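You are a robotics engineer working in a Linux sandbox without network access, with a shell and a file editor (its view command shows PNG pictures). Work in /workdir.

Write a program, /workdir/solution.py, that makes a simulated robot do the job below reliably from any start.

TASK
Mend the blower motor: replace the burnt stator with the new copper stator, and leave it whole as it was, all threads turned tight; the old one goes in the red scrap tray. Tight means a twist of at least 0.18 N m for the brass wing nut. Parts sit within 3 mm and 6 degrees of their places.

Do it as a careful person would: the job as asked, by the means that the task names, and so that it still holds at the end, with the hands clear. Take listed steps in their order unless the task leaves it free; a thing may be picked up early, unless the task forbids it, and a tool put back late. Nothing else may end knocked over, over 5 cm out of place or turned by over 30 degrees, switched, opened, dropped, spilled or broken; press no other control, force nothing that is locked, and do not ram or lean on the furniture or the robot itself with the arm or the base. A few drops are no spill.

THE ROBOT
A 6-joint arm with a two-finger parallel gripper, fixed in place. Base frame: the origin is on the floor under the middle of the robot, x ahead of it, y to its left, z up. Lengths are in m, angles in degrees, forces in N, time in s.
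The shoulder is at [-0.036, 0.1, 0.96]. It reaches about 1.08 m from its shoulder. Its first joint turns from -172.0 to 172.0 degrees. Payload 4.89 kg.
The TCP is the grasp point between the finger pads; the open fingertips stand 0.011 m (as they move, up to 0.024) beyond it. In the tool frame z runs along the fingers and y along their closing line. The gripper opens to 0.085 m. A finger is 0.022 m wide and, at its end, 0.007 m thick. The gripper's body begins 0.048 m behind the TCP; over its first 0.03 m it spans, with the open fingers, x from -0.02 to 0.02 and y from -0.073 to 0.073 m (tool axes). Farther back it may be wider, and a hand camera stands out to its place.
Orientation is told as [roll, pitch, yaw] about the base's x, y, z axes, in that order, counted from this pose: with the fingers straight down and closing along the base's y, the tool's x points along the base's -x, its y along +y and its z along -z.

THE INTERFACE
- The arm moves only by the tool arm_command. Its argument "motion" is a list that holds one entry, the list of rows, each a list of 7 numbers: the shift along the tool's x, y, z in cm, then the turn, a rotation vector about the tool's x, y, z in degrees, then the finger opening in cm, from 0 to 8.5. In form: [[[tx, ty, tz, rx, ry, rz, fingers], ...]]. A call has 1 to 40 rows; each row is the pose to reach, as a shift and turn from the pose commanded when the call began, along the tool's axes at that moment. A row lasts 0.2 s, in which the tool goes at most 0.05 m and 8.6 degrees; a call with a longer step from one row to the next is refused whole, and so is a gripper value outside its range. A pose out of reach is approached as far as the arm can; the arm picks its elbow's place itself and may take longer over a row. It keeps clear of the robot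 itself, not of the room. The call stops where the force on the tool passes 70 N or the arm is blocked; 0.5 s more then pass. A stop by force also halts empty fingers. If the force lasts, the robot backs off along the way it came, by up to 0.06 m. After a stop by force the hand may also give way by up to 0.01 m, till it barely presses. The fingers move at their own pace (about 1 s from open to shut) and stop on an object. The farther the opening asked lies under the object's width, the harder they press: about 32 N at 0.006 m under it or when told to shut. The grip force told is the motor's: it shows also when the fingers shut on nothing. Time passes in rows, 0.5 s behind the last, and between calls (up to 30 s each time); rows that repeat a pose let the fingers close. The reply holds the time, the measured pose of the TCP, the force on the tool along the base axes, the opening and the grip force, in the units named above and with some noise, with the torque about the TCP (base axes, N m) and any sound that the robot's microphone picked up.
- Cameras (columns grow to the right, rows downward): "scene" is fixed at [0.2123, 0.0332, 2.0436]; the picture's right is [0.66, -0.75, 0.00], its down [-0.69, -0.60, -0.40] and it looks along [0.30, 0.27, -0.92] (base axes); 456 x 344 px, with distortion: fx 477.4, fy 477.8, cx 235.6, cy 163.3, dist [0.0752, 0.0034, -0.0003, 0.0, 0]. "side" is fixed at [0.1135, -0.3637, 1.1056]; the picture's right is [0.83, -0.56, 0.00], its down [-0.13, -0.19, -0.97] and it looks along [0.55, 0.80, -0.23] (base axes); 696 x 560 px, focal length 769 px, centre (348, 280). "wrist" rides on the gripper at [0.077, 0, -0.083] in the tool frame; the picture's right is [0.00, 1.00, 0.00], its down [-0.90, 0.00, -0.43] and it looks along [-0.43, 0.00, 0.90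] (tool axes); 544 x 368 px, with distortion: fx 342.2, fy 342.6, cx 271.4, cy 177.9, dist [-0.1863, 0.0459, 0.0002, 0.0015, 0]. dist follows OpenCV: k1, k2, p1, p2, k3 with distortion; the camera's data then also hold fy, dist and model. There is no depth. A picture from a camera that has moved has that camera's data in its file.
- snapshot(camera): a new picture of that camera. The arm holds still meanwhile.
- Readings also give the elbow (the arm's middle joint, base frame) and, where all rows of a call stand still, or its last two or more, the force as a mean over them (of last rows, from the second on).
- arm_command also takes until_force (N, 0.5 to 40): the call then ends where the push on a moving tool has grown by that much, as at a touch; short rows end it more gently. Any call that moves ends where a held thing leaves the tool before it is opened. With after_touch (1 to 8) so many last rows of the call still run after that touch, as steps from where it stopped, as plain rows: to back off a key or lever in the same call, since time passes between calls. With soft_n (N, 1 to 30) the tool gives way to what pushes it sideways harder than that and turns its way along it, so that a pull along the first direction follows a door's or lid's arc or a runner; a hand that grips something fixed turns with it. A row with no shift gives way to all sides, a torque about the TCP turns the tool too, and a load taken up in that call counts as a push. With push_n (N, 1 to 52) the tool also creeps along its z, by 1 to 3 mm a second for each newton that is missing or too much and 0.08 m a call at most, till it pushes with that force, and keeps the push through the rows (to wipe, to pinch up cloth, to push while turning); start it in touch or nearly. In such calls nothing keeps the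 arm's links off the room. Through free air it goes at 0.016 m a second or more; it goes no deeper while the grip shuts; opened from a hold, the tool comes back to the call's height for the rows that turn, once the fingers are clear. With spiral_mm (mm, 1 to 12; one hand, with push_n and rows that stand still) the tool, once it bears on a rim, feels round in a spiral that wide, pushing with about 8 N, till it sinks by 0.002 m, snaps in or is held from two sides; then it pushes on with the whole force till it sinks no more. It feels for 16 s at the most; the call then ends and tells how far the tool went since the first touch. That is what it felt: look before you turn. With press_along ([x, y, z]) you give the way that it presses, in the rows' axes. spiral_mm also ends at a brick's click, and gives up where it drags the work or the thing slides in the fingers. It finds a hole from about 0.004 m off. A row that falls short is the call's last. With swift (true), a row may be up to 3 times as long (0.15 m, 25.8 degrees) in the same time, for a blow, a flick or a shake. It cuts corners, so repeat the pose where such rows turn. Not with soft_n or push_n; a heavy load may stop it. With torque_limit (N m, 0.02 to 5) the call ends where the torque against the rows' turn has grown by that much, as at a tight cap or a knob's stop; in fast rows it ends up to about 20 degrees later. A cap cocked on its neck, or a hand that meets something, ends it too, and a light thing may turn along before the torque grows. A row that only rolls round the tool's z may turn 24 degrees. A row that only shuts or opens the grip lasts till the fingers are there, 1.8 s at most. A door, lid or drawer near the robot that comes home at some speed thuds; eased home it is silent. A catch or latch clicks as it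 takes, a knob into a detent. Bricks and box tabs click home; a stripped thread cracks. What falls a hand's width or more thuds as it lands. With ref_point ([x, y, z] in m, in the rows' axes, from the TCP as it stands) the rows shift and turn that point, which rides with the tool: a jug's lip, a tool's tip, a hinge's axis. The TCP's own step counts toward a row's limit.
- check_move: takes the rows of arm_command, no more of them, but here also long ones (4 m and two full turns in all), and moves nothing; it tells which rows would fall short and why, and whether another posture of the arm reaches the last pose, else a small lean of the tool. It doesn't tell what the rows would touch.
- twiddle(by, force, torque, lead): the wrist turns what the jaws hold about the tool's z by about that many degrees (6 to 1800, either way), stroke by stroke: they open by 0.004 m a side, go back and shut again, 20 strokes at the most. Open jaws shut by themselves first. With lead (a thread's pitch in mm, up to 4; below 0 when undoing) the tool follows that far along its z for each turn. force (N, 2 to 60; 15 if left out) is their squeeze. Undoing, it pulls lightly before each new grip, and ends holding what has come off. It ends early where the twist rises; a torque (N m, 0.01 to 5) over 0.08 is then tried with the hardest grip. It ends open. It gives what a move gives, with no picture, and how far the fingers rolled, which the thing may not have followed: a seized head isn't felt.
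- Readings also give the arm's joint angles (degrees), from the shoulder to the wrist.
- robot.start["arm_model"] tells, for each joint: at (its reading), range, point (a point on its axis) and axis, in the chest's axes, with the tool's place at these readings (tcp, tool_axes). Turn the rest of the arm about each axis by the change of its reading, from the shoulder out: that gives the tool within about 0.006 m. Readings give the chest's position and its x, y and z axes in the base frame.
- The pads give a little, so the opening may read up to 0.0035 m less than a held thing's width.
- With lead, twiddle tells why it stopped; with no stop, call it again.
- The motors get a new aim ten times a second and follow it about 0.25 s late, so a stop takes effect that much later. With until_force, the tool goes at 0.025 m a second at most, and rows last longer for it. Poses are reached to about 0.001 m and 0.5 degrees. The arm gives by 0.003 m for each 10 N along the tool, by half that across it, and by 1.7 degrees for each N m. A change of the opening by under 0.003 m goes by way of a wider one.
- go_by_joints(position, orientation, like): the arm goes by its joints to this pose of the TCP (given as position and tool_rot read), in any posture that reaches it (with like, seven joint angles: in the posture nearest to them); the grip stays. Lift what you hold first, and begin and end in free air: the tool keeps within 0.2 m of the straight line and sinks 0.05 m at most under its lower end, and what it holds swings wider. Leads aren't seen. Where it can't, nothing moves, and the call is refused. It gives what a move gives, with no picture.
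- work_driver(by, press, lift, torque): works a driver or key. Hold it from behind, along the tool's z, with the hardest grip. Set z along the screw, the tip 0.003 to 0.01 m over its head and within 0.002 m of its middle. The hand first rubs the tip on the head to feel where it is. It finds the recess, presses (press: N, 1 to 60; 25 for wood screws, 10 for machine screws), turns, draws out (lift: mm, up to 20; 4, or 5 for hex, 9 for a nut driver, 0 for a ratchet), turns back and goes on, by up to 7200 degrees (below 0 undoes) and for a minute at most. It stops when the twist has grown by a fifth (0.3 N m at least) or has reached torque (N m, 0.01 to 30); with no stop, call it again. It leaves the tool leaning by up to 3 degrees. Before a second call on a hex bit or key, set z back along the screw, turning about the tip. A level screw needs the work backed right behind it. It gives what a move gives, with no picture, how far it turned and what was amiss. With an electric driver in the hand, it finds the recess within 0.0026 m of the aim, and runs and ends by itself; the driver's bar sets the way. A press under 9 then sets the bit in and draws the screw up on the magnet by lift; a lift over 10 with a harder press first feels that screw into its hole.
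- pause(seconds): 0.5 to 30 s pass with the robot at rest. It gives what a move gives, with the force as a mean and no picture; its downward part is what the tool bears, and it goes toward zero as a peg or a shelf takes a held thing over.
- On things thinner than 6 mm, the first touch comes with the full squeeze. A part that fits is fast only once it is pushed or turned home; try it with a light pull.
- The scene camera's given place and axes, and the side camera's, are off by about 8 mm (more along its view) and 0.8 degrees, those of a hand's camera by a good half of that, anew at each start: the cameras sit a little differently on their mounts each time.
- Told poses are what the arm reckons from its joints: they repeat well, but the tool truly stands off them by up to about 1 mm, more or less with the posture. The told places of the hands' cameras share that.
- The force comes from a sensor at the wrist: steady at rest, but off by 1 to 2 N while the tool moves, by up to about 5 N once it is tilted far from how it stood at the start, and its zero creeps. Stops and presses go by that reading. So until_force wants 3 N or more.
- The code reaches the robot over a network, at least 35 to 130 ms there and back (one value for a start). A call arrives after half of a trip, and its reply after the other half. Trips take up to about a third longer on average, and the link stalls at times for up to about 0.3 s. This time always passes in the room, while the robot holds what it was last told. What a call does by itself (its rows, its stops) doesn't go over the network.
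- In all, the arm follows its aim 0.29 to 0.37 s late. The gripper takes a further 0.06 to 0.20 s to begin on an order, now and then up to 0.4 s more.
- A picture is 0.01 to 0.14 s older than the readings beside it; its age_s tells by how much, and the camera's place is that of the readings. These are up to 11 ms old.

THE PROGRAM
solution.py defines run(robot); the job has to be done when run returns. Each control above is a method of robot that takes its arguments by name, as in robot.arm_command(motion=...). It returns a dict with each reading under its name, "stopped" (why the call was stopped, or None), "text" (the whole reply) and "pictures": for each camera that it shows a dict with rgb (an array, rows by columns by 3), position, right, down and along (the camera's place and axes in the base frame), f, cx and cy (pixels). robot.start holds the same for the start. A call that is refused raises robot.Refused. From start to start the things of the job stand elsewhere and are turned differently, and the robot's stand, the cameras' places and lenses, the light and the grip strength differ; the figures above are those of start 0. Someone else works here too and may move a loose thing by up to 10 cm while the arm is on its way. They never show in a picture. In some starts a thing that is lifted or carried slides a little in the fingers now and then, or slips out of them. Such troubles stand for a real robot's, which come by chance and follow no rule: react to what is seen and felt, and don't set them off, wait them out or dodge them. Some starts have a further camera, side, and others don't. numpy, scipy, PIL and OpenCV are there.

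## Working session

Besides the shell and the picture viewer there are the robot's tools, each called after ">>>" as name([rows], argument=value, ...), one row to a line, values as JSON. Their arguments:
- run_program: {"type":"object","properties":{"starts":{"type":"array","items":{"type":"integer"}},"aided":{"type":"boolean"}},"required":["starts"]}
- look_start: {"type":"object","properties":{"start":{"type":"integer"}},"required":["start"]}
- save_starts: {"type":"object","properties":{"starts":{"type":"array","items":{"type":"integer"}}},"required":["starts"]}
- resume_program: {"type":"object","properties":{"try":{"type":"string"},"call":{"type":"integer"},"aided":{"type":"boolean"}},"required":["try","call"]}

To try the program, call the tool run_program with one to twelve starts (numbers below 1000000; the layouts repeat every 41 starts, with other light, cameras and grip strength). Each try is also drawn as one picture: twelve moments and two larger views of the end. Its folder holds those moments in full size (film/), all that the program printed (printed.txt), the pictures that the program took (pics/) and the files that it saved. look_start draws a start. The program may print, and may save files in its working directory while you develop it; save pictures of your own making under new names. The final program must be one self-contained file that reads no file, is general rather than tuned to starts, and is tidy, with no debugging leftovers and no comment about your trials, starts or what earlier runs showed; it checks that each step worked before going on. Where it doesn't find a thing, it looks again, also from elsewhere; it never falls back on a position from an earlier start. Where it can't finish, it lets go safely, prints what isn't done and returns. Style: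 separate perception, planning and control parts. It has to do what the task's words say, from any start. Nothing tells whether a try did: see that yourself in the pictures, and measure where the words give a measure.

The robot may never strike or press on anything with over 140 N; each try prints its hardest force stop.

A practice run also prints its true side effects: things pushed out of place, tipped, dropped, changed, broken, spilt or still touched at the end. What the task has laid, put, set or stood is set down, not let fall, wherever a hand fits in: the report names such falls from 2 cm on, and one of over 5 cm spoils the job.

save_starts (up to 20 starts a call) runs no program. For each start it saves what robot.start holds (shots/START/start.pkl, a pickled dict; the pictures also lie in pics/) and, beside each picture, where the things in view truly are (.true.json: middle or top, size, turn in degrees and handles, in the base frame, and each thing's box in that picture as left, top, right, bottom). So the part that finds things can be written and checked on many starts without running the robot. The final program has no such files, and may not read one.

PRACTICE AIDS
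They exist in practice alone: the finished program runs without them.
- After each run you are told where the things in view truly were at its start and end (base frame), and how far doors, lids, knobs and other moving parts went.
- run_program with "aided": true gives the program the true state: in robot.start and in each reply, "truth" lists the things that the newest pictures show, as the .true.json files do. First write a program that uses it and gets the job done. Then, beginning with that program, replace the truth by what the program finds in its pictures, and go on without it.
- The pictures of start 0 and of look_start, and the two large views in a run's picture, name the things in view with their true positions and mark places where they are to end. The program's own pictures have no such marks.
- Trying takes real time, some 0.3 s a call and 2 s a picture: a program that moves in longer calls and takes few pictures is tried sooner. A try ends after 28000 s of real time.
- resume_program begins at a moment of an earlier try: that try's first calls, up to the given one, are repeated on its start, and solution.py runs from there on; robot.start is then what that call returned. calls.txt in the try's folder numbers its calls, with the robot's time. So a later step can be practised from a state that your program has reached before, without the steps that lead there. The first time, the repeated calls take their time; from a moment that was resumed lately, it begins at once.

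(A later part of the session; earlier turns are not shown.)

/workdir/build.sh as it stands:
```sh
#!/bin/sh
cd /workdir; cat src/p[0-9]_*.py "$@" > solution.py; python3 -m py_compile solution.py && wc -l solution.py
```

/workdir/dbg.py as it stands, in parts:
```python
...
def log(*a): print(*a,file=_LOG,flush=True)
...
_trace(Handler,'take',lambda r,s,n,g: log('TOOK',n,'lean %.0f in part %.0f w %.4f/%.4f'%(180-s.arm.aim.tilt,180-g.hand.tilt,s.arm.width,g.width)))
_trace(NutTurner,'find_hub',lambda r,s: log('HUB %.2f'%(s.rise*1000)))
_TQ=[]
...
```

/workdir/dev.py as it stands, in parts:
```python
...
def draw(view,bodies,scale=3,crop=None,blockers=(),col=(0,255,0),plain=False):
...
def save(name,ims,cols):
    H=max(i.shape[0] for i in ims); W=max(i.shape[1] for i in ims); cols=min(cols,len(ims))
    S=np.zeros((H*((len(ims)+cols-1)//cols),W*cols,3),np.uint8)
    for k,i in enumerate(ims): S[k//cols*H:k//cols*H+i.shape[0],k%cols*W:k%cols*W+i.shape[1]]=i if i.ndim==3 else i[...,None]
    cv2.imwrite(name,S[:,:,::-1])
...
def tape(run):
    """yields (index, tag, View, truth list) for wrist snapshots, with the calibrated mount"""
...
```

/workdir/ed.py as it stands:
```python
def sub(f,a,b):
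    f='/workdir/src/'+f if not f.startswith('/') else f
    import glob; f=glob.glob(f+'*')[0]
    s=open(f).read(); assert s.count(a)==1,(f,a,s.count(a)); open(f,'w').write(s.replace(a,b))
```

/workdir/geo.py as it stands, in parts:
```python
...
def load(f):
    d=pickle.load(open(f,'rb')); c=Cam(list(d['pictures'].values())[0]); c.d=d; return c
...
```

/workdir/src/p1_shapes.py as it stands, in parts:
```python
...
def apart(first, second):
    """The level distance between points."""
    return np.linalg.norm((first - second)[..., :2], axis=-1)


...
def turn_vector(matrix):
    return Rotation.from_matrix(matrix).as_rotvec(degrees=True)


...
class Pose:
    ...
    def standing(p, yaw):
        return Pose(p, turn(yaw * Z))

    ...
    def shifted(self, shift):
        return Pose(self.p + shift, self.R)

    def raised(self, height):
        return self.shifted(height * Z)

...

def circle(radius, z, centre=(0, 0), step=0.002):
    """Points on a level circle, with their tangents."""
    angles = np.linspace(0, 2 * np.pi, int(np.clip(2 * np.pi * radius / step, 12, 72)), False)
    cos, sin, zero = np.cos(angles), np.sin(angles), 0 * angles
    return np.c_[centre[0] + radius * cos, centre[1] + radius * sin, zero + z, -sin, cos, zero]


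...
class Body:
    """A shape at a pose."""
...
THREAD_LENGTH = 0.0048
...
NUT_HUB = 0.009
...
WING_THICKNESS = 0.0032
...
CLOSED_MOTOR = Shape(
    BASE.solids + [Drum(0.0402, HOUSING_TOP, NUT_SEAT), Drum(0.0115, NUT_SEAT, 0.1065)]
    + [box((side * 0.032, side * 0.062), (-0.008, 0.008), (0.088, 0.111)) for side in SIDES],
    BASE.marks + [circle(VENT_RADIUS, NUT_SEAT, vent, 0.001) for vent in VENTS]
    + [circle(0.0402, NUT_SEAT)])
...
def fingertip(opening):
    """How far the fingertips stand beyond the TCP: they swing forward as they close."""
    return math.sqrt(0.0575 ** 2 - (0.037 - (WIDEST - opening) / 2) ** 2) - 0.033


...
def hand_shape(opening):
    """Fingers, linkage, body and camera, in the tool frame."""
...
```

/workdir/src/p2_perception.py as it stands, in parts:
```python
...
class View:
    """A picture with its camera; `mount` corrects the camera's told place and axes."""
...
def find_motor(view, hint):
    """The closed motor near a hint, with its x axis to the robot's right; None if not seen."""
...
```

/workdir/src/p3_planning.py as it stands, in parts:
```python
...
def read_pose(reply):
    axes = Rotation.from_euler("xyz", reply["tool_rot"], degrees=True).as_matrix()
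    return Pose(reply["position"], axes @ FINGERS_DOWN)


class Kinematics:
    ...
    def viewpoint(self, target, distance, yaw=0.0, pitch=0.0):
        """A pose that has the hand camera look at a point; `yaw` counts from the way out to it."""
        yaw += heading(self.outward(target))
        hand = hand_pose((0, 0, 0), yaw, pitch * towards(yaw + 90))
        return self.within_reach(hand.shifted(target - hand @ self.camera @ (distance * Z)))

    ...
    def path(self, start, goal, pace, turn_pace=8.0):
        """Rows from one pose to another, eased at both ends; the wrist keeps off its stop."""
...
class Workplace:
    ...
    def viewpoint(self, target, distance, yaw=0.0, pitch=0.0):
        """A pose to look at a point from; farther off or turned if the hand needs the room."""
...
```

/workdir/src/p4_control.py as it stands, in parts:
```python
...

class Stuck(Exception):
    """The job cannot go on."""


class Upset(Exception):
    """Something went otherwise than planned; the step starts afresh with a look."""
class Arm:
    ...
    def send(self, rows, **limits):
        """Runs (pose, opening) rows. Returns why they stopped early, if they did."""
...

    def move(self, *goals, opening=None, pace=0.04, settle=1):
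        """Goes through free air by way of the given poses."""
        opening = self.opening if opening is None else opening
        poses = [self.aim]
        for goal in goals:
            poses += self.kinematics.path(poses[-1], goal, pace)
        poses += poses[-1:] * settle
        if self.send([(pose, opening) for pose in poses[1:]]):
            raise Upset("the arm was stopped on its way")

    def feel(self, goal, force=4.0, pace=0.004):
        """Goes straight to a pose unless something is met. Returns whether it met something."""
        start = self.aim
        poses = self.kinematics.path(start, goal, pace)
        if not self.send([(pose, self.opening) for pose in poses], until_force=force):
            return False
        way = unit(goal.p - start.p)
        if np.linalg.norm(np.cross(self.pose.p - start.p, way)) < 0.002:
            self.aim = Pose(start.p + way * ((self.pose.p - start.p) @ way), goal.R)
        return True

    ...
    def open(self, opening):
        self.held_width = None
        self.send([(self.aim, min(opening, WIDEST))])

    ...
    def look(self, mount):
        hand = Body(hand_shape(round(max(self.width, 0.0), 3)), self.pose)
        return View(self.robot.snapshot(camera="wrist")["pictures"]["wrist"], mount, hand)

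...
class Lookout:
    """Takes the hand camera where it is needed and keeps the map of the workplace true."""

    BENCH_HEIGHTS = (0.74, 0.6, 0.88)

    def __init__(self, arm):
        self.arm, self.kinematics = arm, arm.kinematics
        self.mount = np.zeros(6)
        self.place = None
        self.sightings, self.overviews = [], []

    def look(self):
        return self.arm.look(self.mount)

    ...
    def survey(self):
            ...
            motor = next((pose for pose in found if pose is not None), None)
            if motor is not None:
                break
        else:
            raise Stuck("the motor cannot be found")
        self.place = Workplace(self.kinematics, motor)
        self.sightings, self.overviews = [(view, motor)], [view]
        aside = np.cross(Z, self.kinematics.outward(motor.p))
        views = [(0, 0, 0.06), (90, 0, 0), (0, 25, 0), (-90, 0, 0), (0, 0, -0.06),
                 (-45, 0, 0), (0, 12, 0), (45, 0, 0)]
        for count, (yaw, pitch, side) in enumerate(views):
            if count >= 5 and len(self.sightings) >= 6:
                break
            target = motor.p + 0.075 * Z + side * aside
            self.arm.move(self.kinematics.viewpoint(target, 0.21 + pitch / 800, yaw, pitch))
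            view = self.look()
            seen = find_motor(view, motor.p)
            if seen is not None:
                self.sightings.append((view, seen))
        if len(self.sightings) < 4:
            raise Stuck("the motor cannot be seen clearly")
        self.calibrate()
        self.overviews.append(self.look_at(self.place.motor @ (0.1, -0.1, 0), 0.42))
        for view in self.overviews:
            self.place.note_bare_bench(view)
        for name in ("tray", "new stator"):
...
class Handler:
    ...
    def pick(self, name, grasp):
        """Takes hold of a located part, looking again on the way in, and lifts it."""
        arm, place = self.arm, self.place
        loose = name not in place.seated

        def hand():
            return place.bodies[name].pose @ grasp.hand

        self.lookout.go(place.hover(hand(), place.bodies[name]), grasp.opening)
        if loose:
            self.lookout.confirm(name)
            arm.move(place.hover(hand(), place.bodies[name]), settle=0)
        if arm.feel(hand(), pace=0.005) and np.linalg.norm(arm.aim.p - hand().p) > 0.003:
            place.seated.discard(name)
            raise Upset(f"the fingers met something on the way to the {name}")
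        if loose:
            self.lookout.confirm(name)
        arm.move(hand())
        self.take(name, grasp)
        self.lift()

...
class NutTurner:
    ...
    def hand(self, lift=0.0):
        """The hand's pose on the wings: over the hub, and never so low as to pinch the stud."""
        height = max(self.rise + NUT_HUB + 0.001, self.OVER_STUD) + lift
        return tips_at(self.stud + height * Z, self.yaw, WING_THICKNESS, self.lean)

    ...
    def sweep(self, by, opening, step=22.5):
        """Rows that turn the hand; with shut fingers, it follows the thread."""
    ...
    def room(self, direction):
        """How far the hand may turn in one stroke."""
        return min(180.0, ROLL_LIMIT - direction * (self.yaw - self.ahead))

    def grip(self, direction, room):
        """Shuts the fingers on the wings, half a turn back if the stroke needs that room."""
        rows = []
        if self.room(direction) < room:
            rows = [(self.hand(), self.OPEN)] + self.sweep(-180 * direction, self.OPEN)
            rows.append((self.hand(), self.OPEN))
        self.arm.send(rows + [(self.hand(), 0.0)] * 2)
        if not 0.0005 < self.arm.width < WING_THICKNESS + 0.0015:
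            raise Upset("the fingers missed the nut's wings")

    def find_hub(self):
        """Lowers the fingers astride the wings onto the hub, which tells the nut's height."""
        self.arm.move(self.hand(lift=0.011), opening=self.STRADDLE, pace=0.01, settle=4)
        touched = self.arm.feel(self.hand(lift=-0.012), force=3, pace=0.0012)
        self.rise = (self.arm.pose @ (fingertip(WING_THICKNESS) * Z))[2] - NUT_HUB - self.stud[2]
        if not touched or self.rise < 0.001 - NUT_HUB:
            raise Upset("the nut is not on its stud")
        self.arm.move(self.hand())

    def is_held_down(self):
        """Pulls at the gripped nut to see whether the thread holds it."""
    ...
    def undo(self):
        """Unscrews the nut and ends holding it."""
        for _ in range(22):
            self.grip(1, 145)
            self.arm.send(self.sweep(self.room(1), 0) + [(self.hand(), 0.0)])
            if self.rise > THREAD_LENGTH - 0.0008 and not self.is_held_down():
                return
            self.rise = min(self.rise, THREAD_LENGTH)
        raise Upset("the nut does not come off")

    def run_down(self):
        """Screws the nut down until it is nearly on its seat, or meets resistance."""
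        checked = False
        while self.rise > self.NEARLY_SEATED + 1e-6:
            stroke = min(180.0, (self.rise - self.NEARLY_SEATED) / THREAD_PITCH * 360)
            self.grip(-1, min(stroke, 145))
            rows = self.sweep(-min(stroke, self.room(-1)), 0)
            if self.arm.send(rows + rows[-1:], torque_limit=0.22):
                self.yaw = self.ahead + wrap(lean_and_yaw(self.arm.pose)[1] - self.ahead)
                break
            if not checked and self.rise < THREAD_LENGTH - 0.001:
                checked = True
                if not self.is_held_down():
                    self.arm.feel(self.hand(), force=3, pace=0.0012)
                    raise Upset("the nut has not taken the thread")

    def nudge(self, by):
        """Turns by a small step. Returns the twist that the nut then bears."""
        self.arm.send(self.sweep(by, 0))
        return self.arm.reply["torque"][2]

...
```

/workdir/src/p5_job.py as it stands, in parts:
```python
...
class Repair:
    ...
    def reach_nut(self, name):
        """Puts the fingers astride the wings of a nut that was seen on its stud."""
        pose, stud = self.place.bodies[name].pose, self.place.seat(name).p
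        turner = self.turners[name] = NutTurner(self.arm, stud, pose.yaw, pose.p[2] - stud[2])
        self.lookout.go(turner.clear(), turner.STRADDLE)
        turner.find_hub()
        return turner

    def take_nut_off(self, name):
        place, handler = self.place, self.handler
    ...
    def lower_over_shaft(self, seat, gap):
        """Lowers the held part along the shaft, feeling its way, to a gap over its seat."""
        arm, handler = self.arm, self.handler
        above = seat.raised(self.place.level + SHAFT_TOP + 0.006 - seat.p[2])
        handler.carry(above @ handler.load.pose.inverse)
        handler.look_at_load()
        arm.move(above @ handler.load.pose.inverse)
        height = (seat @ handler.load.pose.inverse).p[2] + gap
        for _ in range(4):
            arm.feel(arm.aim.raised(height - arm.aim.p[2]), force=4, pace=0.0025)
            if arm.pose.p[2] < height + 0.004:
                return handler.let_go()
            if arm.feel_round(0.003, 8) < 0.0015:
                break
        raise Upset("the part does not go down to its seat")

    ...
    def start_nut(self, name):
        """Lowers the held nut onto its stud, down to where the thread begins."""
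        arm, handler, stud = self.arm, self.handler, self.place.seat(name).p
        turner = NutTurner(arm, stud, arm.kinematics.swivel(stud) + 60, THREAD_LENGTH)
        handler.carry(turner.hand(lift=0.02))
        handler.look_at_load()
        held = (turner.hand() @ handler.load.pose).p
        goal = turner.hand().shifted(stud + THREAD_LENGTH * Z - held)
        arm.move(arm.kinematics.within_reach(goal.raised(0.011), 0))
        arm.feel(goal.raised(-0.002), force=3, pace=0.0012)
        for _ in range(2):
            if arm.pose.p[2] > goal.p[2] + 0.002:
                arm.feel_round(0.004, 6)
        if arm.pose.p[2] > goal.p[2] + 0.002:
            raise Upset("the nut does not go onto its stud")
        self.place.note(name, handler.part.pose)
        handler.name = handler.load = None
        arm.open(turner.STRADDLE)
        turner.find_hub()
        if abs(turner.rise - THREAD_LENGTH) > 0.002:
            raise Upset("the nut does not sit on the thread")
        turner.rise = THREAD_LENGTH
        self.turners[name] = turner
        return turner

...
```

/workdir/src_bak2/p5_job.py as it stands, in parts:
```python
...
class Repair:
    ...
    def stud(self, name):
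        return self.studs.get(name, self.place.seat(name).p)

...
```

```bash
cd /workdir && sed -n 112,150p runs/025_start6/log.txt | cut -c1-230; grep -h CAL runs/025_*/log.txt | cut -c1-150
```

```text
  100 t270 take_nut_off.undo.grip 12  0.7798 0.5286 0.8677 | -0.1 -0.2 -90.2 F -0.29 0.73 -1.24 Tz 0.0 w 0.0032 26.6  
  101 t273 _p.take_nut_off.undo 9  0.7795 0.5276 0.8672 | 0.0 -0.1 89.9 F -0.2 0.5 -1.1 Tz 0.0 w 0.0032 26.4  
  102 t275 undo.is_held_down.feel 5 until=8 0.7795 0.5278 0.8727 | 0.0 -0.1 89.8 F -0.5 0.6 -2.0 Tz 0.01 w 0.0032 26.4  
  103 t276 take.grip.open 1  0.7795 0.5278 0.8727 | 0.0 -0.1 89.8 F -0.29 0.64 -2.24 Tz 0.01 w 0.0032 26.3  
TOOK left nut lean 0 in part 0 w 0.0032/0.0032
  104 t277 take_nut_off.lift.feel 6 until=20 0.7795 0.5278 0.8929 | 0.0 -0.1 89.8 F -0.4 0.6 -1.4 Tz -0.01 w 0.0 25.3  
UPSET 104 the part slipped out of the fingers
  105 t279 _p.recover.open 1  0.7795 0.5278 0.8929 | 0.0 -0.1 89.8 F -0.54 0.6 -1.49 Tz 0.0 w 0.016 0.1  
  106 t282 _p.recover.feel 12 until=20 0.7798 0.5283 0.9432 | 0.0 -0.2 89.8 F -0.7 0.1 -1.3 Tz 0.01 w 0.016 0.0  
  107 t284 look_at.go.move 10  0.7269 0.4892 0.9679 | -0.2 0.1 36.3 F -0.7 1.6 -1.0 Tz 0.02 w 0.0852 0.0  
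  108 snap wrist take_nut_off.locate.look_at
FIND left nut ov 0.69 ed 0.57 err [-3.4 -1.3  6.4] tilt 0/0 dyaw -2.0; ov 0.29 ed 0.22 err [ 78.1  92.6 -99.3] tilt 0/0 dyaw 62.1;
  109 t290 examine.go.move 9  0.7755 0.5255 0.9269 | 0.0 0.2 -8.6 F -0.9 0.1 -1.3 Tz 0.01 w 0.0852 0.0  
  110 snap wrist take_nut_off.locate.examine
  111 t294 examine.go.move 14  0.7774 0.5257 0.9264 | 0.2 0.1 81.4 F -0.7 0.9 -1.2 Tz 0.01 w 0.0852 0.0  
  112 snap wrist take_nut_off.locate.examine
IDENT 112 left nut ov 0.65 ed 0.66 err [-0.5  1.  -0.3] tilt 0/0 dyaw -0.4
IDENT 112 left nut ov 0.65 ed 0.66 err [-0.5  0.9 -0.2] tilt 0/0 dyaw -0.3
  113 t299 reach_nut.go.move 4  0.7794 0.5278 0.9072 | 0.2 0.1 89.7 F -0.5 1.3 -1.2 Tz 0.01 w 0.0085 0.1  
  114 t301 reach_nut.find_hub.move 9  0.7793 0.5277 0.8785 | 0.2 0.1 89.6 F -0.6 0.6 -0.83 Tz 0.02 w 0.0085 0.0  
  115 t305 reach_nut.find_hub.feel 21 until=3 0.7793 0.5277 0.8667 | 0.2 0.1 89.6 F 0.0 0.5 -0.8 Tz 0.03 w 0.0085 0.0 stopped in row 15: the force on the tool changed by as much as was asked; the commanded po 
  116 t306 reach_nut.find_hub.move 2  0.7793 0.5279 0.8678 | 0.2 0.1 89.6 F -0.6 -0.3 -1.5 Tz 0.02 w 0.0085 0.1  
HUB 5.10
  117 t310 take_nut_off.undo.grip 12  0.7796 0.5279 0.8676 | -0.1 0.0 -90.6 F 0.64 0.87 -1.25 Tz 0.01 w 0.0032 26.2  
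  118 t313 _p.take_nut_off.undo 9  0.7685 0.5218 0.8682 | 0.5 2.7 40.2 F -1.9 1.7 5.7 Tz 0.04 w 0.0 23.2 stopped in row 8: the held thing left the tool; the commanded pose is now the measured one 
  119 t315 undo.is_held_down.feel 9 until=8 0.7738 0.524 0.8687 | 0.8 1.0 71.1 F -2.4 0.3 -0.4 Tz 0.01 w 0.0 23.0 stopped in row 7: the force on the tool changed by as much as was asked; the commanded pos 
  120 t316 undo.is_held_down.move 2  0.7758 0.5241 0.8685 | 1.6 1.6 71.1 F -21.8 -8.0 6.7 Tz -0.02 w 0.0 21.2  
  121 t322 take_nut_off.undo.grip 12  0.7798 0.5267 0.8667 | -1.1 -0.7 -109.0 F -3.87 1.17 0.16 Tz 0.0 w 0.0032 26.1  
  122 t324 _p.take_nut_off.undo 9  0.7808 0.5284 0.867 | 0.9 0.4 71.2 F -2.1 7.1 -0.2 Tz -0.01 w 0.0032 26.5  
  123 t326 undo.is_held_down.feel 5 until=8 0.7809 0.5279 0.8695 | 1.0 0.5 71.3 F -2.5 7.1 -3.8 Tz 0.01 w 0.0032 26.6  
  124 t327 take.grip.open 1  0.7809 0.5279 0.8699 | 1.0 0.5 71.3 F -2.86 7.02 -3.55 Tz 0.02 w 0.0032 26.6  
TOOK left nut lean 0 in part 0 w 0.0032/0.0032
  125 t329 take_nut_off.lift.feel 6 until=20 0.7824 0.5256 0.8914 | 0.7 0.8 71.1 F -0.7 0.1 -2.4 Tz 0.01 w 0.0032 26.3  
  126 t330 carry.go.move 7  0.7633 0.5808 0.851 | 0.6 0.6 71.1 F -0.7 0.4 -1.3 Tz 0.02 w 0.0032 26.5  
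  127 t333 park.set_down.feel 10 until=3 0.7628 0.5803 0.8114 | 0.5 0.6 71.1 F -0.5 0.1 -1.1 Tz 0.0 w 0.0032 26.8  
  128 t336 park.set_down.feel 10 until=3 0.7629 0.5803 0.8023 | 0.5 0.6 71.1 F -0.4 0.7 -0.6 Tz 0.03 w 0.0032 26.5  
  129 t337 set_down.let_go.open 1  0.7629 0.5803 0.8024 | 0.5 0.6 71.1 F -0.42 0.82 -0.68 Tz 0.03 w 0.02 0.1  
  130 t339 set_down.let_go.move 6  0.7631 0.5806 0.8419 | 0.5 0.6 71.1 F -0.7 0.7 -1.7 Tz 0.01 w 0.02 0.1  
STEP take the end shield off call 130 t 338.7
CAL 6 [-0.2628 -0.7175 -4.0632] -0.0656009658106882 0 [ 0.001  -0.0042 -0.0003 -0.1463 -0.1008 -0.2235]
CAL 6 [-0.255  -0.7061 -0.3675] -0.06994885502166426 0 [ 0.001  -0.0026 -0.0036 -0.1472 -0.0988 -0.2204]
CAL 6 [ 0.0156  0.8442 -2.8084] 0.0924782818389076 0 [-0.0052 -0.0035 -0.0075 -0.0139  0.1115  0.019 ]
CAL 6 [ 0.0209  0.8376 -0.7675] 0.09417537067736248 0 [-0.0052 -0.0027 -0.0094 -0.0168  0.1112  0.0167]
CAL 6 [-1.2329 -0.0116  0.3695] 0.041856168673717775 0 [ 0.0003  0.0009 -0.008  -0.8678 -0.0413 -0.084 ]
CAL 6 [-1.257   0.0072 -0.0674] 0.04624895626329817 0 [ 0.0003  0.0007 -0.0076 -0.8734 -0.0424 -0.0859]
CAL 6 [-0.4896  0.3522  8.1027] 0.008494287357791563 0 [-0.0029 -0.0001 -0.0093 -0.2419 -0.3467 -0.1812]
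CAL 6 [ 0.0881 -0.3329  7.9639] -0.03408845907489422 0 [ 0.0041 -0.0002 -0.0029 -0.0903  0.0524 -0.3444]
CAL 6 [ 0.0778 -0.3567  0.2327] -0.030653548646739637 0 [ 0.0041 -0.0035  0.0041 -0.0875  0.0521 -0.3482]
CAL 6 [ 0.4733  0.3904 15.7739] 0.1579116298386225 0 [-0.0024  0.0106 -0.0157 -0.2349 -0.4586  0.0657]
CAL 6 [-0.0398 -0.4824 -1.1046] 0.04459180015217612 0 [-0.0001 -0.0022 -0.0009 -0.3365  0.378   0.0068]
CAL 6 [-0.0313 -0.4783 -0.5675] 0.047685159666457366 0 [-0.0001 -0.0019 -0.0013 -0.3199  0.3788  0.0046]
CAL 6 [ 0.5893 -0.1265  0.5211] 0.0327305699939302 0 [ 0.003   0.0007 -0.013  -0.0636  0.3544 -0.0521]
CAL 6 [ 0.5826 -0.1324  0.3326] 0.031537894627575724 0 [ 0.0031  0.0006 -0.0129 -0.0766  0.3502 -0.0474]
CAL 6 [0.1237 0.1786 0.5144] -0.03789937686849498 0 [ 0.0029  0.0017  0.0038 -0.1306  0.5335  0.1146]
CAL 6 [0.1088 0.1723 0.1325] -0.037477544930482054 0 [ 0.0029  0.0015  0.0041 -0.1383  0.5363  0.1171]
CAL 6 [-0.3028  0.919  -2.1361] -0.029622988722678656 0 [-0.0047  0.003   0.0077  0.0758 -0.312  -0.6493]
CAL 6 [-0.29    0.9388 -0.7675] -0.0251194746750798 0 [-0.0047  0.0037  0.0066  0.1045 -0.3115 -0.6541]
CAL 6 [ 0.1192 -0.154   0.4354] -0.004098615940080208 0 [ 0.0008  0.0028  0.0049 -0.0421  0.4515  0.2915]
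CAL 6 [ 0.096  -0.1543 -0.0674] -0.0041627152742194085 0 [ 0.0008  0.0026  0.0054 -0.0557  0.4515  0.2896]
CAL 6 [ 0.2986 -0.7304 -0.3815] 0.05298815388999856 0 [-0.0026  0.0005 -0.0006  0.0729  0.3921 -0.5239]
CAL 6 [ 0.2939 -0.7316 -0.4675] 0.05225369044853778 0 [-0.0026  0.0004 -0.0005  0.0707  0.393  -0.5236]
```

```bash
cd /workdir && cat > t23.py <<'E'
import pickle
T=pickle.load(open('runs/025_start6/tape.pkl','rb'))
for i in (104,117,118,119): print(i,T[i][2]['text'][:700],'\n',T[i][1],'\n')
E
python3 t23.py; grep -h -B1 "UPSET.*slipped" runs/02[45]*/log.txt | cut -c1-220
```

```text
104 time_s: 277.3
position: [0.7795, 0.5278, 0.8929]
tool_rot: [0.0, -0.1, 89.8]
wrist_force: [-0.4, 0.6, -1.4]
torque: [-0.09, -0.06, -0.01]
width: 0.0
finger_force: 25.3
joint angles: [27.6, 66.5, 0.0, 22.7, 89.3, 89.9, -62.2]
elbow: [0.4021, 0.1871, 1.1291]
joints allow a turn about the tool's z of: [230.0, -110.0]
chest position: [0.0, 0.0001, 0.96]
chest axes: [[1.0, 0.0, 0.0], [0.0, 1.0, 0.0], [0.0, 0.0, 1.0]] 
 {'motion': [[[0.0, 0.0, -0.18182, 0.0, 0.0, 0.0, 0.0], [0.0, 0.0, -0.54545, 0.0, 0.0, 0.0, 0.0], [0.0, 0.0, -1.0, 0.0, 0.0, 0.0, 0.0], [0.0, 0.0, -1.45455, 0.0, 0.0, 0.0, 0.0], [0.0, 0.0, -1.81818, 0.0, 0.0, 0.0, 0.0], [0.0, 0.0, -2.0, 0.0, 0.0, 0.0, 0.0]]], 'until_force': 20} 

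117 time_s: 310.5
position: [0.7796, 0.5279, 0.8676]
tool_rot: [-0.1, 0.0, -90.6]
wrist_force: [1.2, 0.7, -1.1]
mean force: [0.64, 0.87, -1.25]
torque: [-0.08, -0.07, 0.01]
width: 0.0032
finger_force: 26.2
joint angles: [27.6, 67.0, 0.0, 25.3, 92.2, 90.0, 118.2]
elbow: [0.4029, 0.1882, 1.1261]
joints allow a turn about the tool's z of: [50.0, -290.0]
chest position: [0.0, 0.0001, 0.96]
chest axes: [[1.0, 0.0, 0.0], [0.0, 1.0, 0.0], [0.0, 0.0, 1.0]] 
 {'motion': [[[0.0, 0.0, 0.0, 0.0, 0.0, 0.0, 3.6], [0.0, 0.0, 0.0, 0.0, 0.0, 22.5, 3.6], [0.0, 0.0, 0.0, 0.0, 0.0, 45.0, 3.6], [0.0, 0.0, 0.0, 0.0, 0.0, 67.5, 3.6], [0.0, 0.0, 0.0, 0.0, 0.0, 90.0, 3.6], [0.0, 0.0, 0.0, 0.0, 0.0, 112.5, 3.6], [0.0, 0.0, 0.0, 0.0, 0.0, 135.0, 3.6], [0.0, 0.0, 0.0, 0.0, 0.0, 157.5, 3.6], [0.0, 0.0, 0.0, -0.0, -0.0, -180.0, 3.6], [0.0, 0.0, 0.0, -0.0, -0.0, -180.0, 3.6], [0.0, 0.0, 0.0, -0.0, -0.0, -180.0, 0.0], [0.0, 0.0, 0.0, -0.0, -0.0, -180.0, 0.0]]]} 

118 time_s: 312.6
position: [0.7685, 0.5218, 0.8682]
tool_rot: [0.5, 2.7, 40.2]
wrist_force: [-1.9, 1.7, 5.7]
torque: [-0.22, -0.07, 0.04]
width: 0.0
finger_force: 23.2
joint angles: [27.6, 66.5, 0.0, 25.7, 89.4, 90.1, -12.6]
elbow: [0.4018, 0.1871, 1.13]
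joints allow a turn about the tool's z of: [180.0, -160.0]
chest position: [-0.0001, 0.0001, 0.96]
chest axes: [[1.0, 0.0, 0.0002], [0.0, 1.0, 0.0], [-0.0002, 0.0, 1.0]]
stopped in row 8: the held thing left the tool; the commanded pose is now the measured one 
 {'motion': [[[0.0, 0.0, -0.005, 0.0, 0.0, -22.5, 0.0], [0.0, 0.0, -0.01, 0.0, 0.0, -45.0, 0.0], [0.0, 0.0, -0.015, 0.0, 0.0, -67.5, 0.0], [0.0, 0.0, -0.02, -0.0, -0.0, -90.0, 0.0], [0.0, 0.0, -0.025, -0.0, -0.0, -112.5, 0.0], [0.0, 0.0, -0.03, -0.0, -0.0, -135.0, 0.0], [0.0, 0.0, -0.035, -0.0, -0.0, -157.5, 0.0], [0.0, 0.0, -0.04, 0.0, 0.0, 180.0, 0.0], [0.0, 0.0, -0.04, 0.0, 0.0, 180.0, 0.0]]]} 

119 time_s: 314.7
position: [0.7738, 0.524, 0.8687]
tool_rot: [0.8, 1.0, 71.1]
wrist_force: [-2.4, 0.3, -0.4]
torque: [-0.05, -0.09, 0.01]
width: 0.0
finger_force: 23.0
joint angles: [27.6, 66.3, 0.0, 26.3, 91.4, 90.0, -43.5]
elbow: [0.4018, 0.186, 1.131]
joints allow a turn about the tool's z of: [210.0, -130.0]
chest position: [-0.0001, 0.0001, 0.96]
chest axes: [[1.0, 0.0, 0.0001], [0.0, 1.0, 0.0], [-0.0001, 0.0, 1.0]]
stopped in row 7: the force on the tool changed by as much as was asked; the commanded pose now lies on the row's line, as far along as the tool got 
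 {'motion': [[[-0.06633, -0.01356, -0.03247, 0.03041, -0.14529, -2.67565, 0.0], [-0.199, -0.04067, -0.09741, 0.11156, -0.43145, -8.02692, 0.0], [-0.36484, -0.07456, -0.17859, 0.25081, -0.77922, -14.71585, 0.0], [-0.53068, -0.10845, -0.25976, 0.43164, -1.11361, -21.40446, 0.0], [-0.69651, -0.14234, -0.34094, 0.65358, -1.4321, -28.09262, 0.0], [-0.86235, -0.17623, -0.42212, 0.91616, -1.73211, -34.78018, 0.0], [-1.02819, -0.21012, -0.50329, 1.21889, -2.01104, -41.46697, 0.0], [-1.16086, -0.23723, -0.56823, 1.48966, -2.2172, -46.81575, 0.0], [-1.22719, -0.25078, -0.6007, 1.63447, -2.31414, -49.48989, 0.0]]], 'until_force': 8} 

  187 t431 pick.lift.feel 11 until=20 0.5472 0.7609 0.8177 | -0.1 0.2 44.6 F -0.5 -0.5 -1.0 Tz 0.0 w 0.013 0.0 stopped in row 9: the held thing left the tool; the commanded pose is now the measured one 
UPSET 187 the part slipped out of the fingers
--
  170 t447 pick.lift.feel 11 until=20 0.748 0.4442 0.8214 | 0.0 0.3 16.3 F -0.7 -0.2 -0.4 Tz 0.01 w 0.064 0.1 stopped in row 11: the held thing left the tool; the commanded pose is now the measured on 
UPSET 170 the part slipped out of the fingers
--
  145 t363 carry.go.move 10  0.7529 0.4363 0.892 | 0.1 -0.1 24.3 F -0.3 0.8 -1.9 Tz -0.03 w 0.0639 0.0 stopped in row 5: the held thing left the tool; the commanded pose is now the measured one 
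UPSET 145 the part slipped out of the fingers
--
  110 t304 park.set_down.feel 10 until=3 0.5418 0.5232 0.7986 | 0.1 0.2 29.8 F 0.3 0.4 0.7 Tz 0.0 w 0.0128 0.2 stopped in row 10: the force on the tool changed by as much as was asked; the commanded po 
UPSET 110 the part slipped out of the fingers
--
  104 t277 take_nut_off.lift.feel 6 until=20 0.7795 0.5278 0.8929 | 0.0 -0.1 89.8 F -0.4 0.6 -1.4 Tz -0.01 w 0.0 25.3  
UPSET 104 the part slipped out of the fingers
--
  120 t339 pick.lift.feel 22 until=20 0.6809 0.4793 0.8733 | -0.1 0.3 30.0 F 1.3 -0.2 0.2 Tz -0.02 w 0.0531 0.1 stopped in row 13: the held thing left the tool; the commanded pose is now the measured on 
UPSET 120 the part slipped out of the fingers
--
  162 t419 pick.lift.feel 11 until=20 0.7768 0.4724 0.8094 | -0.1 0.1 26.5 F 0.6 -0.9 1.1 Tz 0.0 w 0.0641 0.2 stopped in row 10: the held thing left the tool; the commanded pose is now the measured on 
UPSET 162 the part slipped out of the fingers
```

```bash
cd /workdir && for s in 26 20 11 4; do echo == $s; sed -n 1,16p runs/025_start$s/log.txt | grep -v snap | cut -c1-100; done; cat > t24.py <<'E'
exec(open('dev.py').read())
def survey_views(run):
    T=pickle.load(open(run+'/tape.pkl','rb')); last=T[0][2]; out=[]
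    for e in T[1:20]:
        if e[0]=='snapshot':
            if e[1]['camera']=='wrist' and e[3].endswith('survey'): out.append(View(e[2]['pictures']['wrist'],np.zeros(6),Body(hand_shape(0.085),read_pose(last))))
        else: last=e[2]
    t=[t for t in T[0][2]['truth'] if 'shield' in t['name']][0]
    return out,Pose.standing([*t['centre'][:2],.735],t['yaw'])
if __name__=='__main__':
  ims=[]
  for s in (26,20):
    V,M=survey_views('runs/025_start%d'%s)
    S=[(v,find_motor(v,M.p)) for v in V]
    for v,p in S: print(s,None if p is None else ((p.p-M.p)*1000,round(p.tilt,1)))
    ims+=[draw(v,[Body(CLOSED_MOTOR,p or M)],1) for v,p in S]
  save('v/a.png',ims,3)
E
python3 t24.py
```

```text
== 26
STEP find the motor, the tray and the new stator call 0 t 0.0
  2 t4 _p.survey.move 16  0.6298 0.5111 1.0923 | 0.2 0.0 41.8 F -0.3 0.6 0.1 Tz 0.0 w 0.0853 0.1  
  4 t7 _p.survey.move 8  0.6738 0.6185 0.9118 | 0.0 -0.1 45.2 F -0.1 0.0 0.1 Tz 0.01 w 0.0853 0.0  
  6 t10 _p.survey.move 14  0.7331 0.573 0.9115 | -0.1 0.1 131.1 F -0.2 0.1 -0.1 Tz -0.01 w 0.0853 0.
  8 t15 _p.survey.move 17  0.6406 0.5105 0.9382 | -0.1 25.1 41.3 F -0.2 -0.1 0.3 Tz -0.01 w 0.0853 0
  10 t19 _p.survey.move 17  0.7138 0.5931 0.9113 | 0.1 0.1 -48.6 F -0.3 -0.1 -0.3 Tz 0.0 w 0.0853 0.
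  12 t22 _p.survey.move 14  0.7519 0.5291 0.9113 | 0.2 -0.1 37.3 F 0.2 0.0 0.1 Tz 0.01 w 0.0853 0.0 
  14 t25 _p.survey.move 8  0.7092 0.584 0.9111 | 0.0 -0.2 -3.7 F 0.3 0.2 0.3 Tz 0.01 w 0.0853 0.2  
== 20
STEP find the motor, the tray and the new stator call 0 t 0.0
  2 t3 _p.survey.move 12  0.6851 0.4122 1.0928 | 0.0 0.2 33.3 F -0.2 0.4 0.2 Tz 0.01 w 0.0852 0.0  
  4 t6 _p.survey.move 9  0.7345 0.5282 0.914 | 0.0 0.3 38.0 F 0.3 0.3 0.3 Tz 0.0 w 0.0852 0.1  
  6 t10 _p.survey.move 14  0.7858 0.4764 0.9144 | 0.2 0.1 123.9 F 0.2 0.7 -0.4 Tz 0.01 w 0.0852 0.1 
  8 t14 _p.survey.move 17  0.6995 0.4329 0.9413 | -0.1 25.2 33.9 F 1.4 0.0 -0.4 Tz -0.06 w 0.0852 0.
  10 t19 _p.survey.move 17  0.7704 0.4967 0.9146 | -0.1 -0.1 -55.6 F 0.3 0.1 0.4 Tz 0.0 w 0.0852 0.1
  12 t22 _p.survey.move 14  0.8011 0.4302 0.9145 | 0.2 0.0 30.0 F 0.3 0.7 -0.1 Tz 0.0 w 0.0852 0.0  
  14 t25 _p.survey.move 8  0.765 0.489 0.9144 | 0.0 -0.1 -11.0 F 0.5 0.5 0.0 Tz -0.01 w 0.0852 0.1  
== 11
STEP find the motor, the tray and the new stator call 0 t 0.0
  2 t4 _p.survey.move 16  0.5751 0.5365 1.0924 | 0.2 0.1 45.9 F 0.2 -0.3 -0.1 Tz 0.01 w 0.0853 0.0  
  4 t7 _p.survey.move 9  0.6299 0.6637 0.9119 | 0.0 0.2 49.2 F -0.2 -0.4 0.0 Tz 0.01 w 0.0853 0.1  
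  6 t11 _p.survey.move 14  0.6911 0.6213 0.9115 | 0.1 0.0 135.5 F 0.0 0.1 0.0 Tz 0.01 w 0.0853 0.1  
  8 t16 _p.survey.move 17  0.6015 0.5506 0.9385 | 0.2 25.1 45.5 F 0.3 0.0 0.2 Tz -0.01 w 0.0853 0.1 
  10 t20 _p.survey.move 17  0.6732 0.6408 0.9125 | -0.2 -0.1 -44.6 F -0.3 -0.1 -0.4 Tz 0.03 w 0.0853
  12 t24 _p.survey.move 14  0.7143 0.5805 0.9114 | 0.0 0.1 41.4 F -0.1 0.6 0.3 Tz 0.0 w 0.0853 0.0  
  14 t27 _p.survey.move 8  0.6686 0.6317 0.9122 | -0.2 -0.1 0.4 F 0.2 -0.4 0.2 Tz -0.01 w 0.0853 0.0
== 4
STEP find the motor, the tray and the new stator call 0 t 0.0
  2 t3 _p.survey.move 8  0.5889 0.4271 1.0929 | -0.2 -0.2 39.0 F -0.5 0.0 -0.1 Tz 0.0 w 0.0851 0.0  
  4 t5 _p.survey.move 8  0.6354 0.5107 0.9184 | -0.1 -0.1 41.4 F 0.1 0.0 0.4 Tz 0.0 w 0.0851 0.1  
  6 t9 _p.survey.move 14  0.6902 0.462 0.9182 | 0.0 0.0 127.3 F -0.3 -0.1 0.1 Tz 0.0 w 0.0851 0.0  
  8 t14 _p.survey.move 17  0.6752 0.4669 0.9454 | 0.0 24.8 37.1 F 1.0 0.4 0.9 Tz -0.03 w 0.0851 0.1 
  10 t18 _p.survey.move 17  0.6729 0.4822 0.9183 | 0.0 0.0 -52.9 F -0.2 0.0 -0.1 Tz 0.02 w 0.0851 0.
  12 t22 _p.survey.move 14  0.7069 0.417 0.9182 | -0.2 -0.2 32.7 F -0.1 0.2 0.2 Tz -0.01 w 0.0851 0.
CAL 6 [0.1237 0.1786 0.5144] -0.03789937686849498 0 [ 0.0029  0.0017  0.0038 -0.1306  0.5335  0.1146
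  14 t25 look_at.go.move 10  0.4966 0.3186 1.0314 | -0.2 0.1 36.0 F -0.2 -0.2 0.2 Tz -0.02 w 0.0851 
26 (array([-6.5496,  2.5053, -4.5892]), 0.5)
26 (array([-5.3434,  0.9524, -4.6979]), 0.9)
26 (array([-0.0625, -5.3678, -3.5676]), 0.5)
26 None
26 (array([ 1.2591,  6.5378, -4.2952]), 0.8)
26 (array([-5.7933,  1.7101, -3.3556]), 0.5)
26 (array([-3.1909,  5.0571, -4.144 ]), 0.8)
20 (array([-1.6071,  6.6684, -1.7593]), 0.6)
20 (array([-1.2874,  5.8563, -1.5857]), 0.8)
20 (array([-6.1299,  0.4224, -0.7744]), 0.4)
20 None
20 (array([ 4.9288,  0.3756, -1.1274]), 0.5)
20 (array([-0.5264,  6.1596, -0.7947]), 0.6)
20 (array([ 3.2864,  4.0463, -1.7647]), 0.7)
```

```bash
cd /workdir && grep -B14 -A12 'UPSET.*does not go onto' runs/025_start29/log.txt | cut -c1-210;  grep -hE 'SPIRAL|LOAD.*nut' runs/025_*/log.txt | grep -v ^ches | cut -c1-100; grep -h PHASE runs/025_*/log.txt | awk '{print $NF}' | xargs
```

```text
TOOK left nut lean 0 in part 0 w 0.0032/0.0032
  274 t656 pick.lift.feel 11 until=20 0.6721 0.6659 0.8153 | 0.1 0.1 90.0 F -0.1 0.0 -0.8 Tz -0.05 w 0.0032 26.9  
  275 t658 carry.go.move 8  0.7299 0.5759 0.8877 | -0.1 -0.2 91.6 F -0.1 0.1 -0.6 Tz -0.05 w 0.0032 26.5  
  276 snap wrist fit_nut.start_nut.look_at_load
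JUDGE 276 left nut ov 0.19 ed 0.66 err [-0.  -0.5  0. ] tilt 0/1 dyaw -0.4
LOAD left nut [-0.52 -0.04 -0.17] [-0.   0.1  0. ]
  277 t660 fit_nut.start_nut.move 2  0.7301 0.575 0.8794 | -0.1 -0.2 91.6 F 0.2 0.4 -0.1 Tz -0.03 w 0.0032 26.3  
  278 t662 fit_nut.start_nut.feel 13 until=3 0.7299 0.575 0.8702 | -0.1 -0.1 91.6 F 0.4 0.2 0.0 Tz -0.04 w 0.0032 26.1 stopped in row 10: the force on the tool changed by as much as was asked; the commanded po 
  279 t666 fit_nut.start_nut.feel_round 3 push_=6 spira=4 0.7297 0.5749 0.8701 | -0.5 -0.4 91.6 F -0.63 -0.93 5.44 Tz -0.04 w 0.0032 26.5 stopped in row 3: it sank and bears again, or is held from two sides; th
SPIRAL 0.1 : [-0.0001, -0.0001, 0.0]
chest   it sank and bears again, or is held from t
  280 t670 fit_nut.start_nut.feel_round 3 push_=6 spira=4 0.7296 0.5748 0.8701 | -0.9 -0.6 91.6 F -0.86 0.09 5.21 Tz -0.04 w 0.0032 26.9 stopped in row 3: it sank and bears again, or is held from two sides; the
SPIRAL -0.0 : [-0.0001, -0.0001, 0.0]
chest   it sank and bears again, or is held from t
UPSET 280 the nut does not go onto its stud
  281 t672 recover.lift.feel 6 until=20 0.729 0.5746 0.8902 | -0.9 -0.6 91.6 F 0.0 0.0 -0.3 Tz -0.04 w 0.0032 27.3  
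  282 t674 carry.go.move 8  0.6714 0.6666 0.8145 | -0.1 -0.2 91.6 F 0.3 -0.2 0.0 Tz -0.04 w 0.0032 26.1  
  283 t677 park.set_down.feel 10 until=3 0.6713 0.6666 0.7741 | -0.1 -0.2 91.6 F -0.5 -0.3 -0.3 Tz -0.03 w 0.0032 26.7  
  284 t679 park.set_down.feel 10 until=3 0.6713 0.6662 0.7712 | -0.1 -0.2 91.6 F -0.2 -0.1 0.4 Tz -0.03 w 0.0032 26.5 stopped in row 7: the force on the tool changed by as much as was asked; the commanded pos 
  285 t680 set_down.let_go.open 1  0.6713 0.6661 0.7711 | -0.1 -0.2 91.6 F -0.3 -0.1 0.27 Tz -0.04 w 0.02 0.1  
  286 t682 set_down.let_go.move 5  0.6714 0.6663 0.8005 | -0.1 -0.2 91.6 F 0.0 0.2 -0.5 Tz -0.05 w 0.02 0.1  
  287 t684 examine.go.move 3  0.6709 0.6669 0.8239 | -0.1 0.1 92.5 F 0.0 0.3 -0.9 Tz -0.05 w 0.0849 0.1  
  288 snap wrist fit_nut.locate.examine
  289 t688 examine.go.move 14  0.6711 0.6673 0.8241 | -0.2 -0.1 2.5 F 0.0 0.7 -0.5 Tz -0.05 w 0.0849 0.0  
  290 snap wrist fit_nut.locate.examine
IDENT 290 left nut ov 0.82 ed 0.69 err [ 0.2 -0.4 -0.1] tilt 0/0 dyaw -0.2
  291 t693 pick.go.move 14  0.6714 0.6673 0.7998 | -0.1 0.1 92.0 F 0.1 0.2 -0.2 Tz -0.04 w 0.0205 0.1  
LOAD right nut [-0.27  0.06 -0.08] [-0. -0. -0.]
LOAD left nut [-0.23  0.07 -0.06] [-0. -0.  0.]
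LOAD right nut [ 0.16 -0.    0.04] [ 0. -0. -0.]
LOAD left nut [-0.05  0.02 -0.03] [ 0.  0. -0.]
LOAD right nut [0.31 0.06 0.09] [-0.  0. -0.]
LOAD left nut [0.   0.07 0.  ] [-0. -0.  0.]
LOAD right nut [ 0.4  -0.    0.11] [-0.   0.1  0. ]
LOAD left nut [ 0.56 -0.    0.18] [-0.   0.2 -0. ]
LOAD right nut [ 0.13 -0.07  0.03] [-0.   0.1 -0. ]
LOAD left nut [-0.52 -0.04 -0.17] [-0.   0.1  0. ]
SPIRAL 0.1 : [-0.0001, -0.0001, 0.0]
SPIRAL -0.0 : [-0.0001, -0.0001, 0.0]
LOAD left nut [0.78 0.01 0.24] [0.  0.2 0. ]
LOAD right nut [-0.42 -0.06 -0.15] [-0.  0.  0.]
LOAD left nut [ 0.22 -0.08  0.03] [-0.  0.  0.]
LOAD right nut [-0.52  0.07 -0.12] [-0.   0.1 -0. ]
LOAD left nut [-0.14  0.08 -0.03] [ 0.  0. -0.]
LOAD right nut [-0.03 -0.01 -0.01] [ 0.  0. -0.]
LOAD left nut [ 0.03 -0.01 -0.  ] [0.  0.1 0. ]
LOAD right nut [ 0.42 -0.09  0.15] [-0.   0.1  0. ]
LOAD left nut [ 0.42 -0.06  0.13] [ 0.   0.1 -0. ]
-1.0 -0.1 0.4 -0.2 -0.5 -0.1 0.7 -0.8 -0.5 -1.0 -0.9 0.5 1.1
```

```bash
cd /workdir
python3 - <<'E'
from ed import sub
sub('p4','''    def move(self, *goals, opening=None, pace=0.04, settle=1):
        """Goes through free air by way of the given poses."""
        opening = self.opening if opening is None else opening
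        poses = [self.aim]
        for goal in goals:
            poses += self.kinematics.path(poses[-1], goal, pace)
        poses += poses[-1:] * settle
        if self.send([(pose, opening) for pose in poses[1:]]):
            raise Upset("the arm was stopped on its way")
''','''    def move(self, *goals, opening=None, pace=0.04, settle=1, within=0.002):
        """Goes through free air by way of the given poses, and makes up for what it misses by."""
        opening = self.opening if opening is None else opening
        for _ in range(3):
            poses = [self.aim]
            for goal in goals:
                poses += self.kinematics.path(poses[-1], goal, pace)
            poses += poses[-1:] * settle
            if self.send([(pose, opening) for pose in poses[1:]]):
                raise Upset("the arm was stopped on its way")
            pose, goals = self.pose, goals[-1:]
            if angle_between(pose, self.aim) > 1 or abs(pose.p[2] - self.aim.p[2]) > 0.004:
                self.aim = pose
            elif apart(pose.p, self.aim.p) > within:
                self.aim = self.aim.shifted((pose.p - self.aim.p) * (1, 1, 0))
            else:
                return
''')
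sub('p4','''        if np.linalg.norm(np.cross(self.pose.p - start.p, way)) < 0.002:
''','''        if np.linalg.norm(np.cross(self.pose.p - start.p, way)) < 0.002 and angle_between(start, goal) < 1:
''')
sub('p1','''def circle(radius''','''def angle_between(first, second):
    return np.linalg.norm(turn_vector(first.R.T @ second.R))


def circle(radius''')
sub('p4','''        views = [(0, 0, 0.06), (90, 0, 0), (0, 25, 0), (-90, 0, 0), (0, 0, -0.06),
                 (-45, 0, 0), (0, 12, 0), (45, 0, 0)]
        for count, (yaw, pitch, side) in enumerate(views):
            if count >= 5 and len(self.sightings) >= 6:
                break
            target = motor.p + 0.075 * Z + side * aside
            self.arm.move(self.kinematics.viewpoint(target, 0.21 + pitch / 800, yaw, pitch))
            view = self.look()
            seen = find_motor(view, motor.p)
''','''        for yaw, pitch, side in self.CALIBRATION_VIEWS:
            target = motor.p + 0.075 * Z + side * aside
            self.arm.move(self.kinematics.viewpoint(target, 0.21 + pitch / 800, yaw, pitch))
            view = self.look()
            seen = find_motor(view, motor.p)
''')
sub('p4','''    BENCH_HEIGHTS = (0.74, 0.6, 0.88)
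''','''    BENCH_HEIGHTS = (0.74, 0.6, 0.88)
    CALIBRATION_VIEWS = ((0, 0, 0.06), (90, 0, 0), (90, 25, 0), (0, 0, -0.06), (-90, 25, 0), (-90, 0, 0))
''')
sub('p4','''    def grip(self, direction, room):
''','''    def stroke(self, rows, **limits):
        """Runs rows that end with the fingers on the wings. Returns whether a limit ended them."""
        stopped = self.arm.send(rows, **limits)
        if not 0.0005 < self.arm.width < 2 * WING_THICKNESS or (stopped and not limits):
            raise Upset("the fingers lost the nut's wings")
        return bool(stopped)

    def grip(self, direction, room):
''')
sub('p4','''        self.arm.send(rows + [(self.hand(), 0.0)] * 2)
        if not 0.0005 < self.arm.width < WING_THICKNESS + 0.0015:
            raise Upset("the fingers missed the nut's wings")
''','''        self.stroke(rows + [(self.hand(), 0.0)] * 2)
''')
sub('p4','''    def find_hub(self):
''','''    def find_hub(self, doubt=0.006):
''')
sub('p4','''        self.arm.move(self.hand(lift=0.011), opening=self.STRADDLE, pace=0.01, settle=4)
        touched = self.arm.feel(self.hand(lift=-0.012), force=3, pace=0.0012)
        self.rise = (self.arm.pose @ (fingertip(WING_THICKNESS) * Z))[2] - NUT_HUB - self.stud[2]
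        if not touched or self.rise < 0.001 - NUT_HUB:
            raise Upset("the nut is not on its stud")
''','''        self.arm.move(self.hand(lift=doubt), opening=self.STRADDLE, pace=0.01, settle=4, within=EXACT)
        if not self.arm.feel(self.hand(lift=-doubt - 0.0015), force=3, pace=0.0012):
            raise Upset("the nut is not on its stud")
        self.rise = (self.arm.pose @ (fingertip(WING_THICKNESS) * Z))[2] - NUT_HUB - self.stud[2]
''')
sub('p4','''            self.grip(1, 145)
            self.arm.send(self.sweep(self.room(1), 0) + [(self.hand(), 0.0)])
            if self.rise > THREAD_LENGTH - 0.0008 and not self.is_held_down():
                return
''','''            self.grip(1, 145)
            if self.rise > THREAD_LENGTH - 0.0006 and not self.is_held_down():
                return
            self.stroke(self.sweep(self.room(1), 0) + [(self.hand(), 0.0)])
''')
sub('p4','''            if self.arm.send(rows + rows[-1:], torque_limit=0.22):''','''            if self.stroke(rows + rows[-1:], torque_limit=0.22):''')
sub('p4','''        self.arm.send(self.sweep(by, 0))
''','''        self.stroke(self.sweep(by, 0))
''')
sub('p4','''class Stuck(Exception):''','''EXACT = 0.0004


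class Stuck(Exception):''')
sub('p4','''        arm.move(hand())
        self.take''','''        arm.move(hand(), within=EXACT)
        self.take''')
sub('p5','''        turner.find_hub()
        return turner

    def take_nut_off''','''        turner.find_hub(0.006 if self.height_felt else 0.018)
        return turner

    def take_nut_off''')
sub('p5','''        arm.move(above @ handler.load.pose.inverse)
''','''        arm.move(above @ handler.load.pose.inverse, within=EXACT)
''')
sub('p5','''goal.raised(0.011), 0))''','''goal.raised(0.011), 0), within=EXACT)''')
sub('p5','''settle=0)
        if self.arm.feel(turner''','''within=EXACT)
        if self.arm.feel(turner''')
sub('/workdir/dbg.py',"lambda r,s: log('HUB","lambda r,s,*a: log('HUB")
E
./build.sh dbg.py
```

```text
2042 solution.py
```

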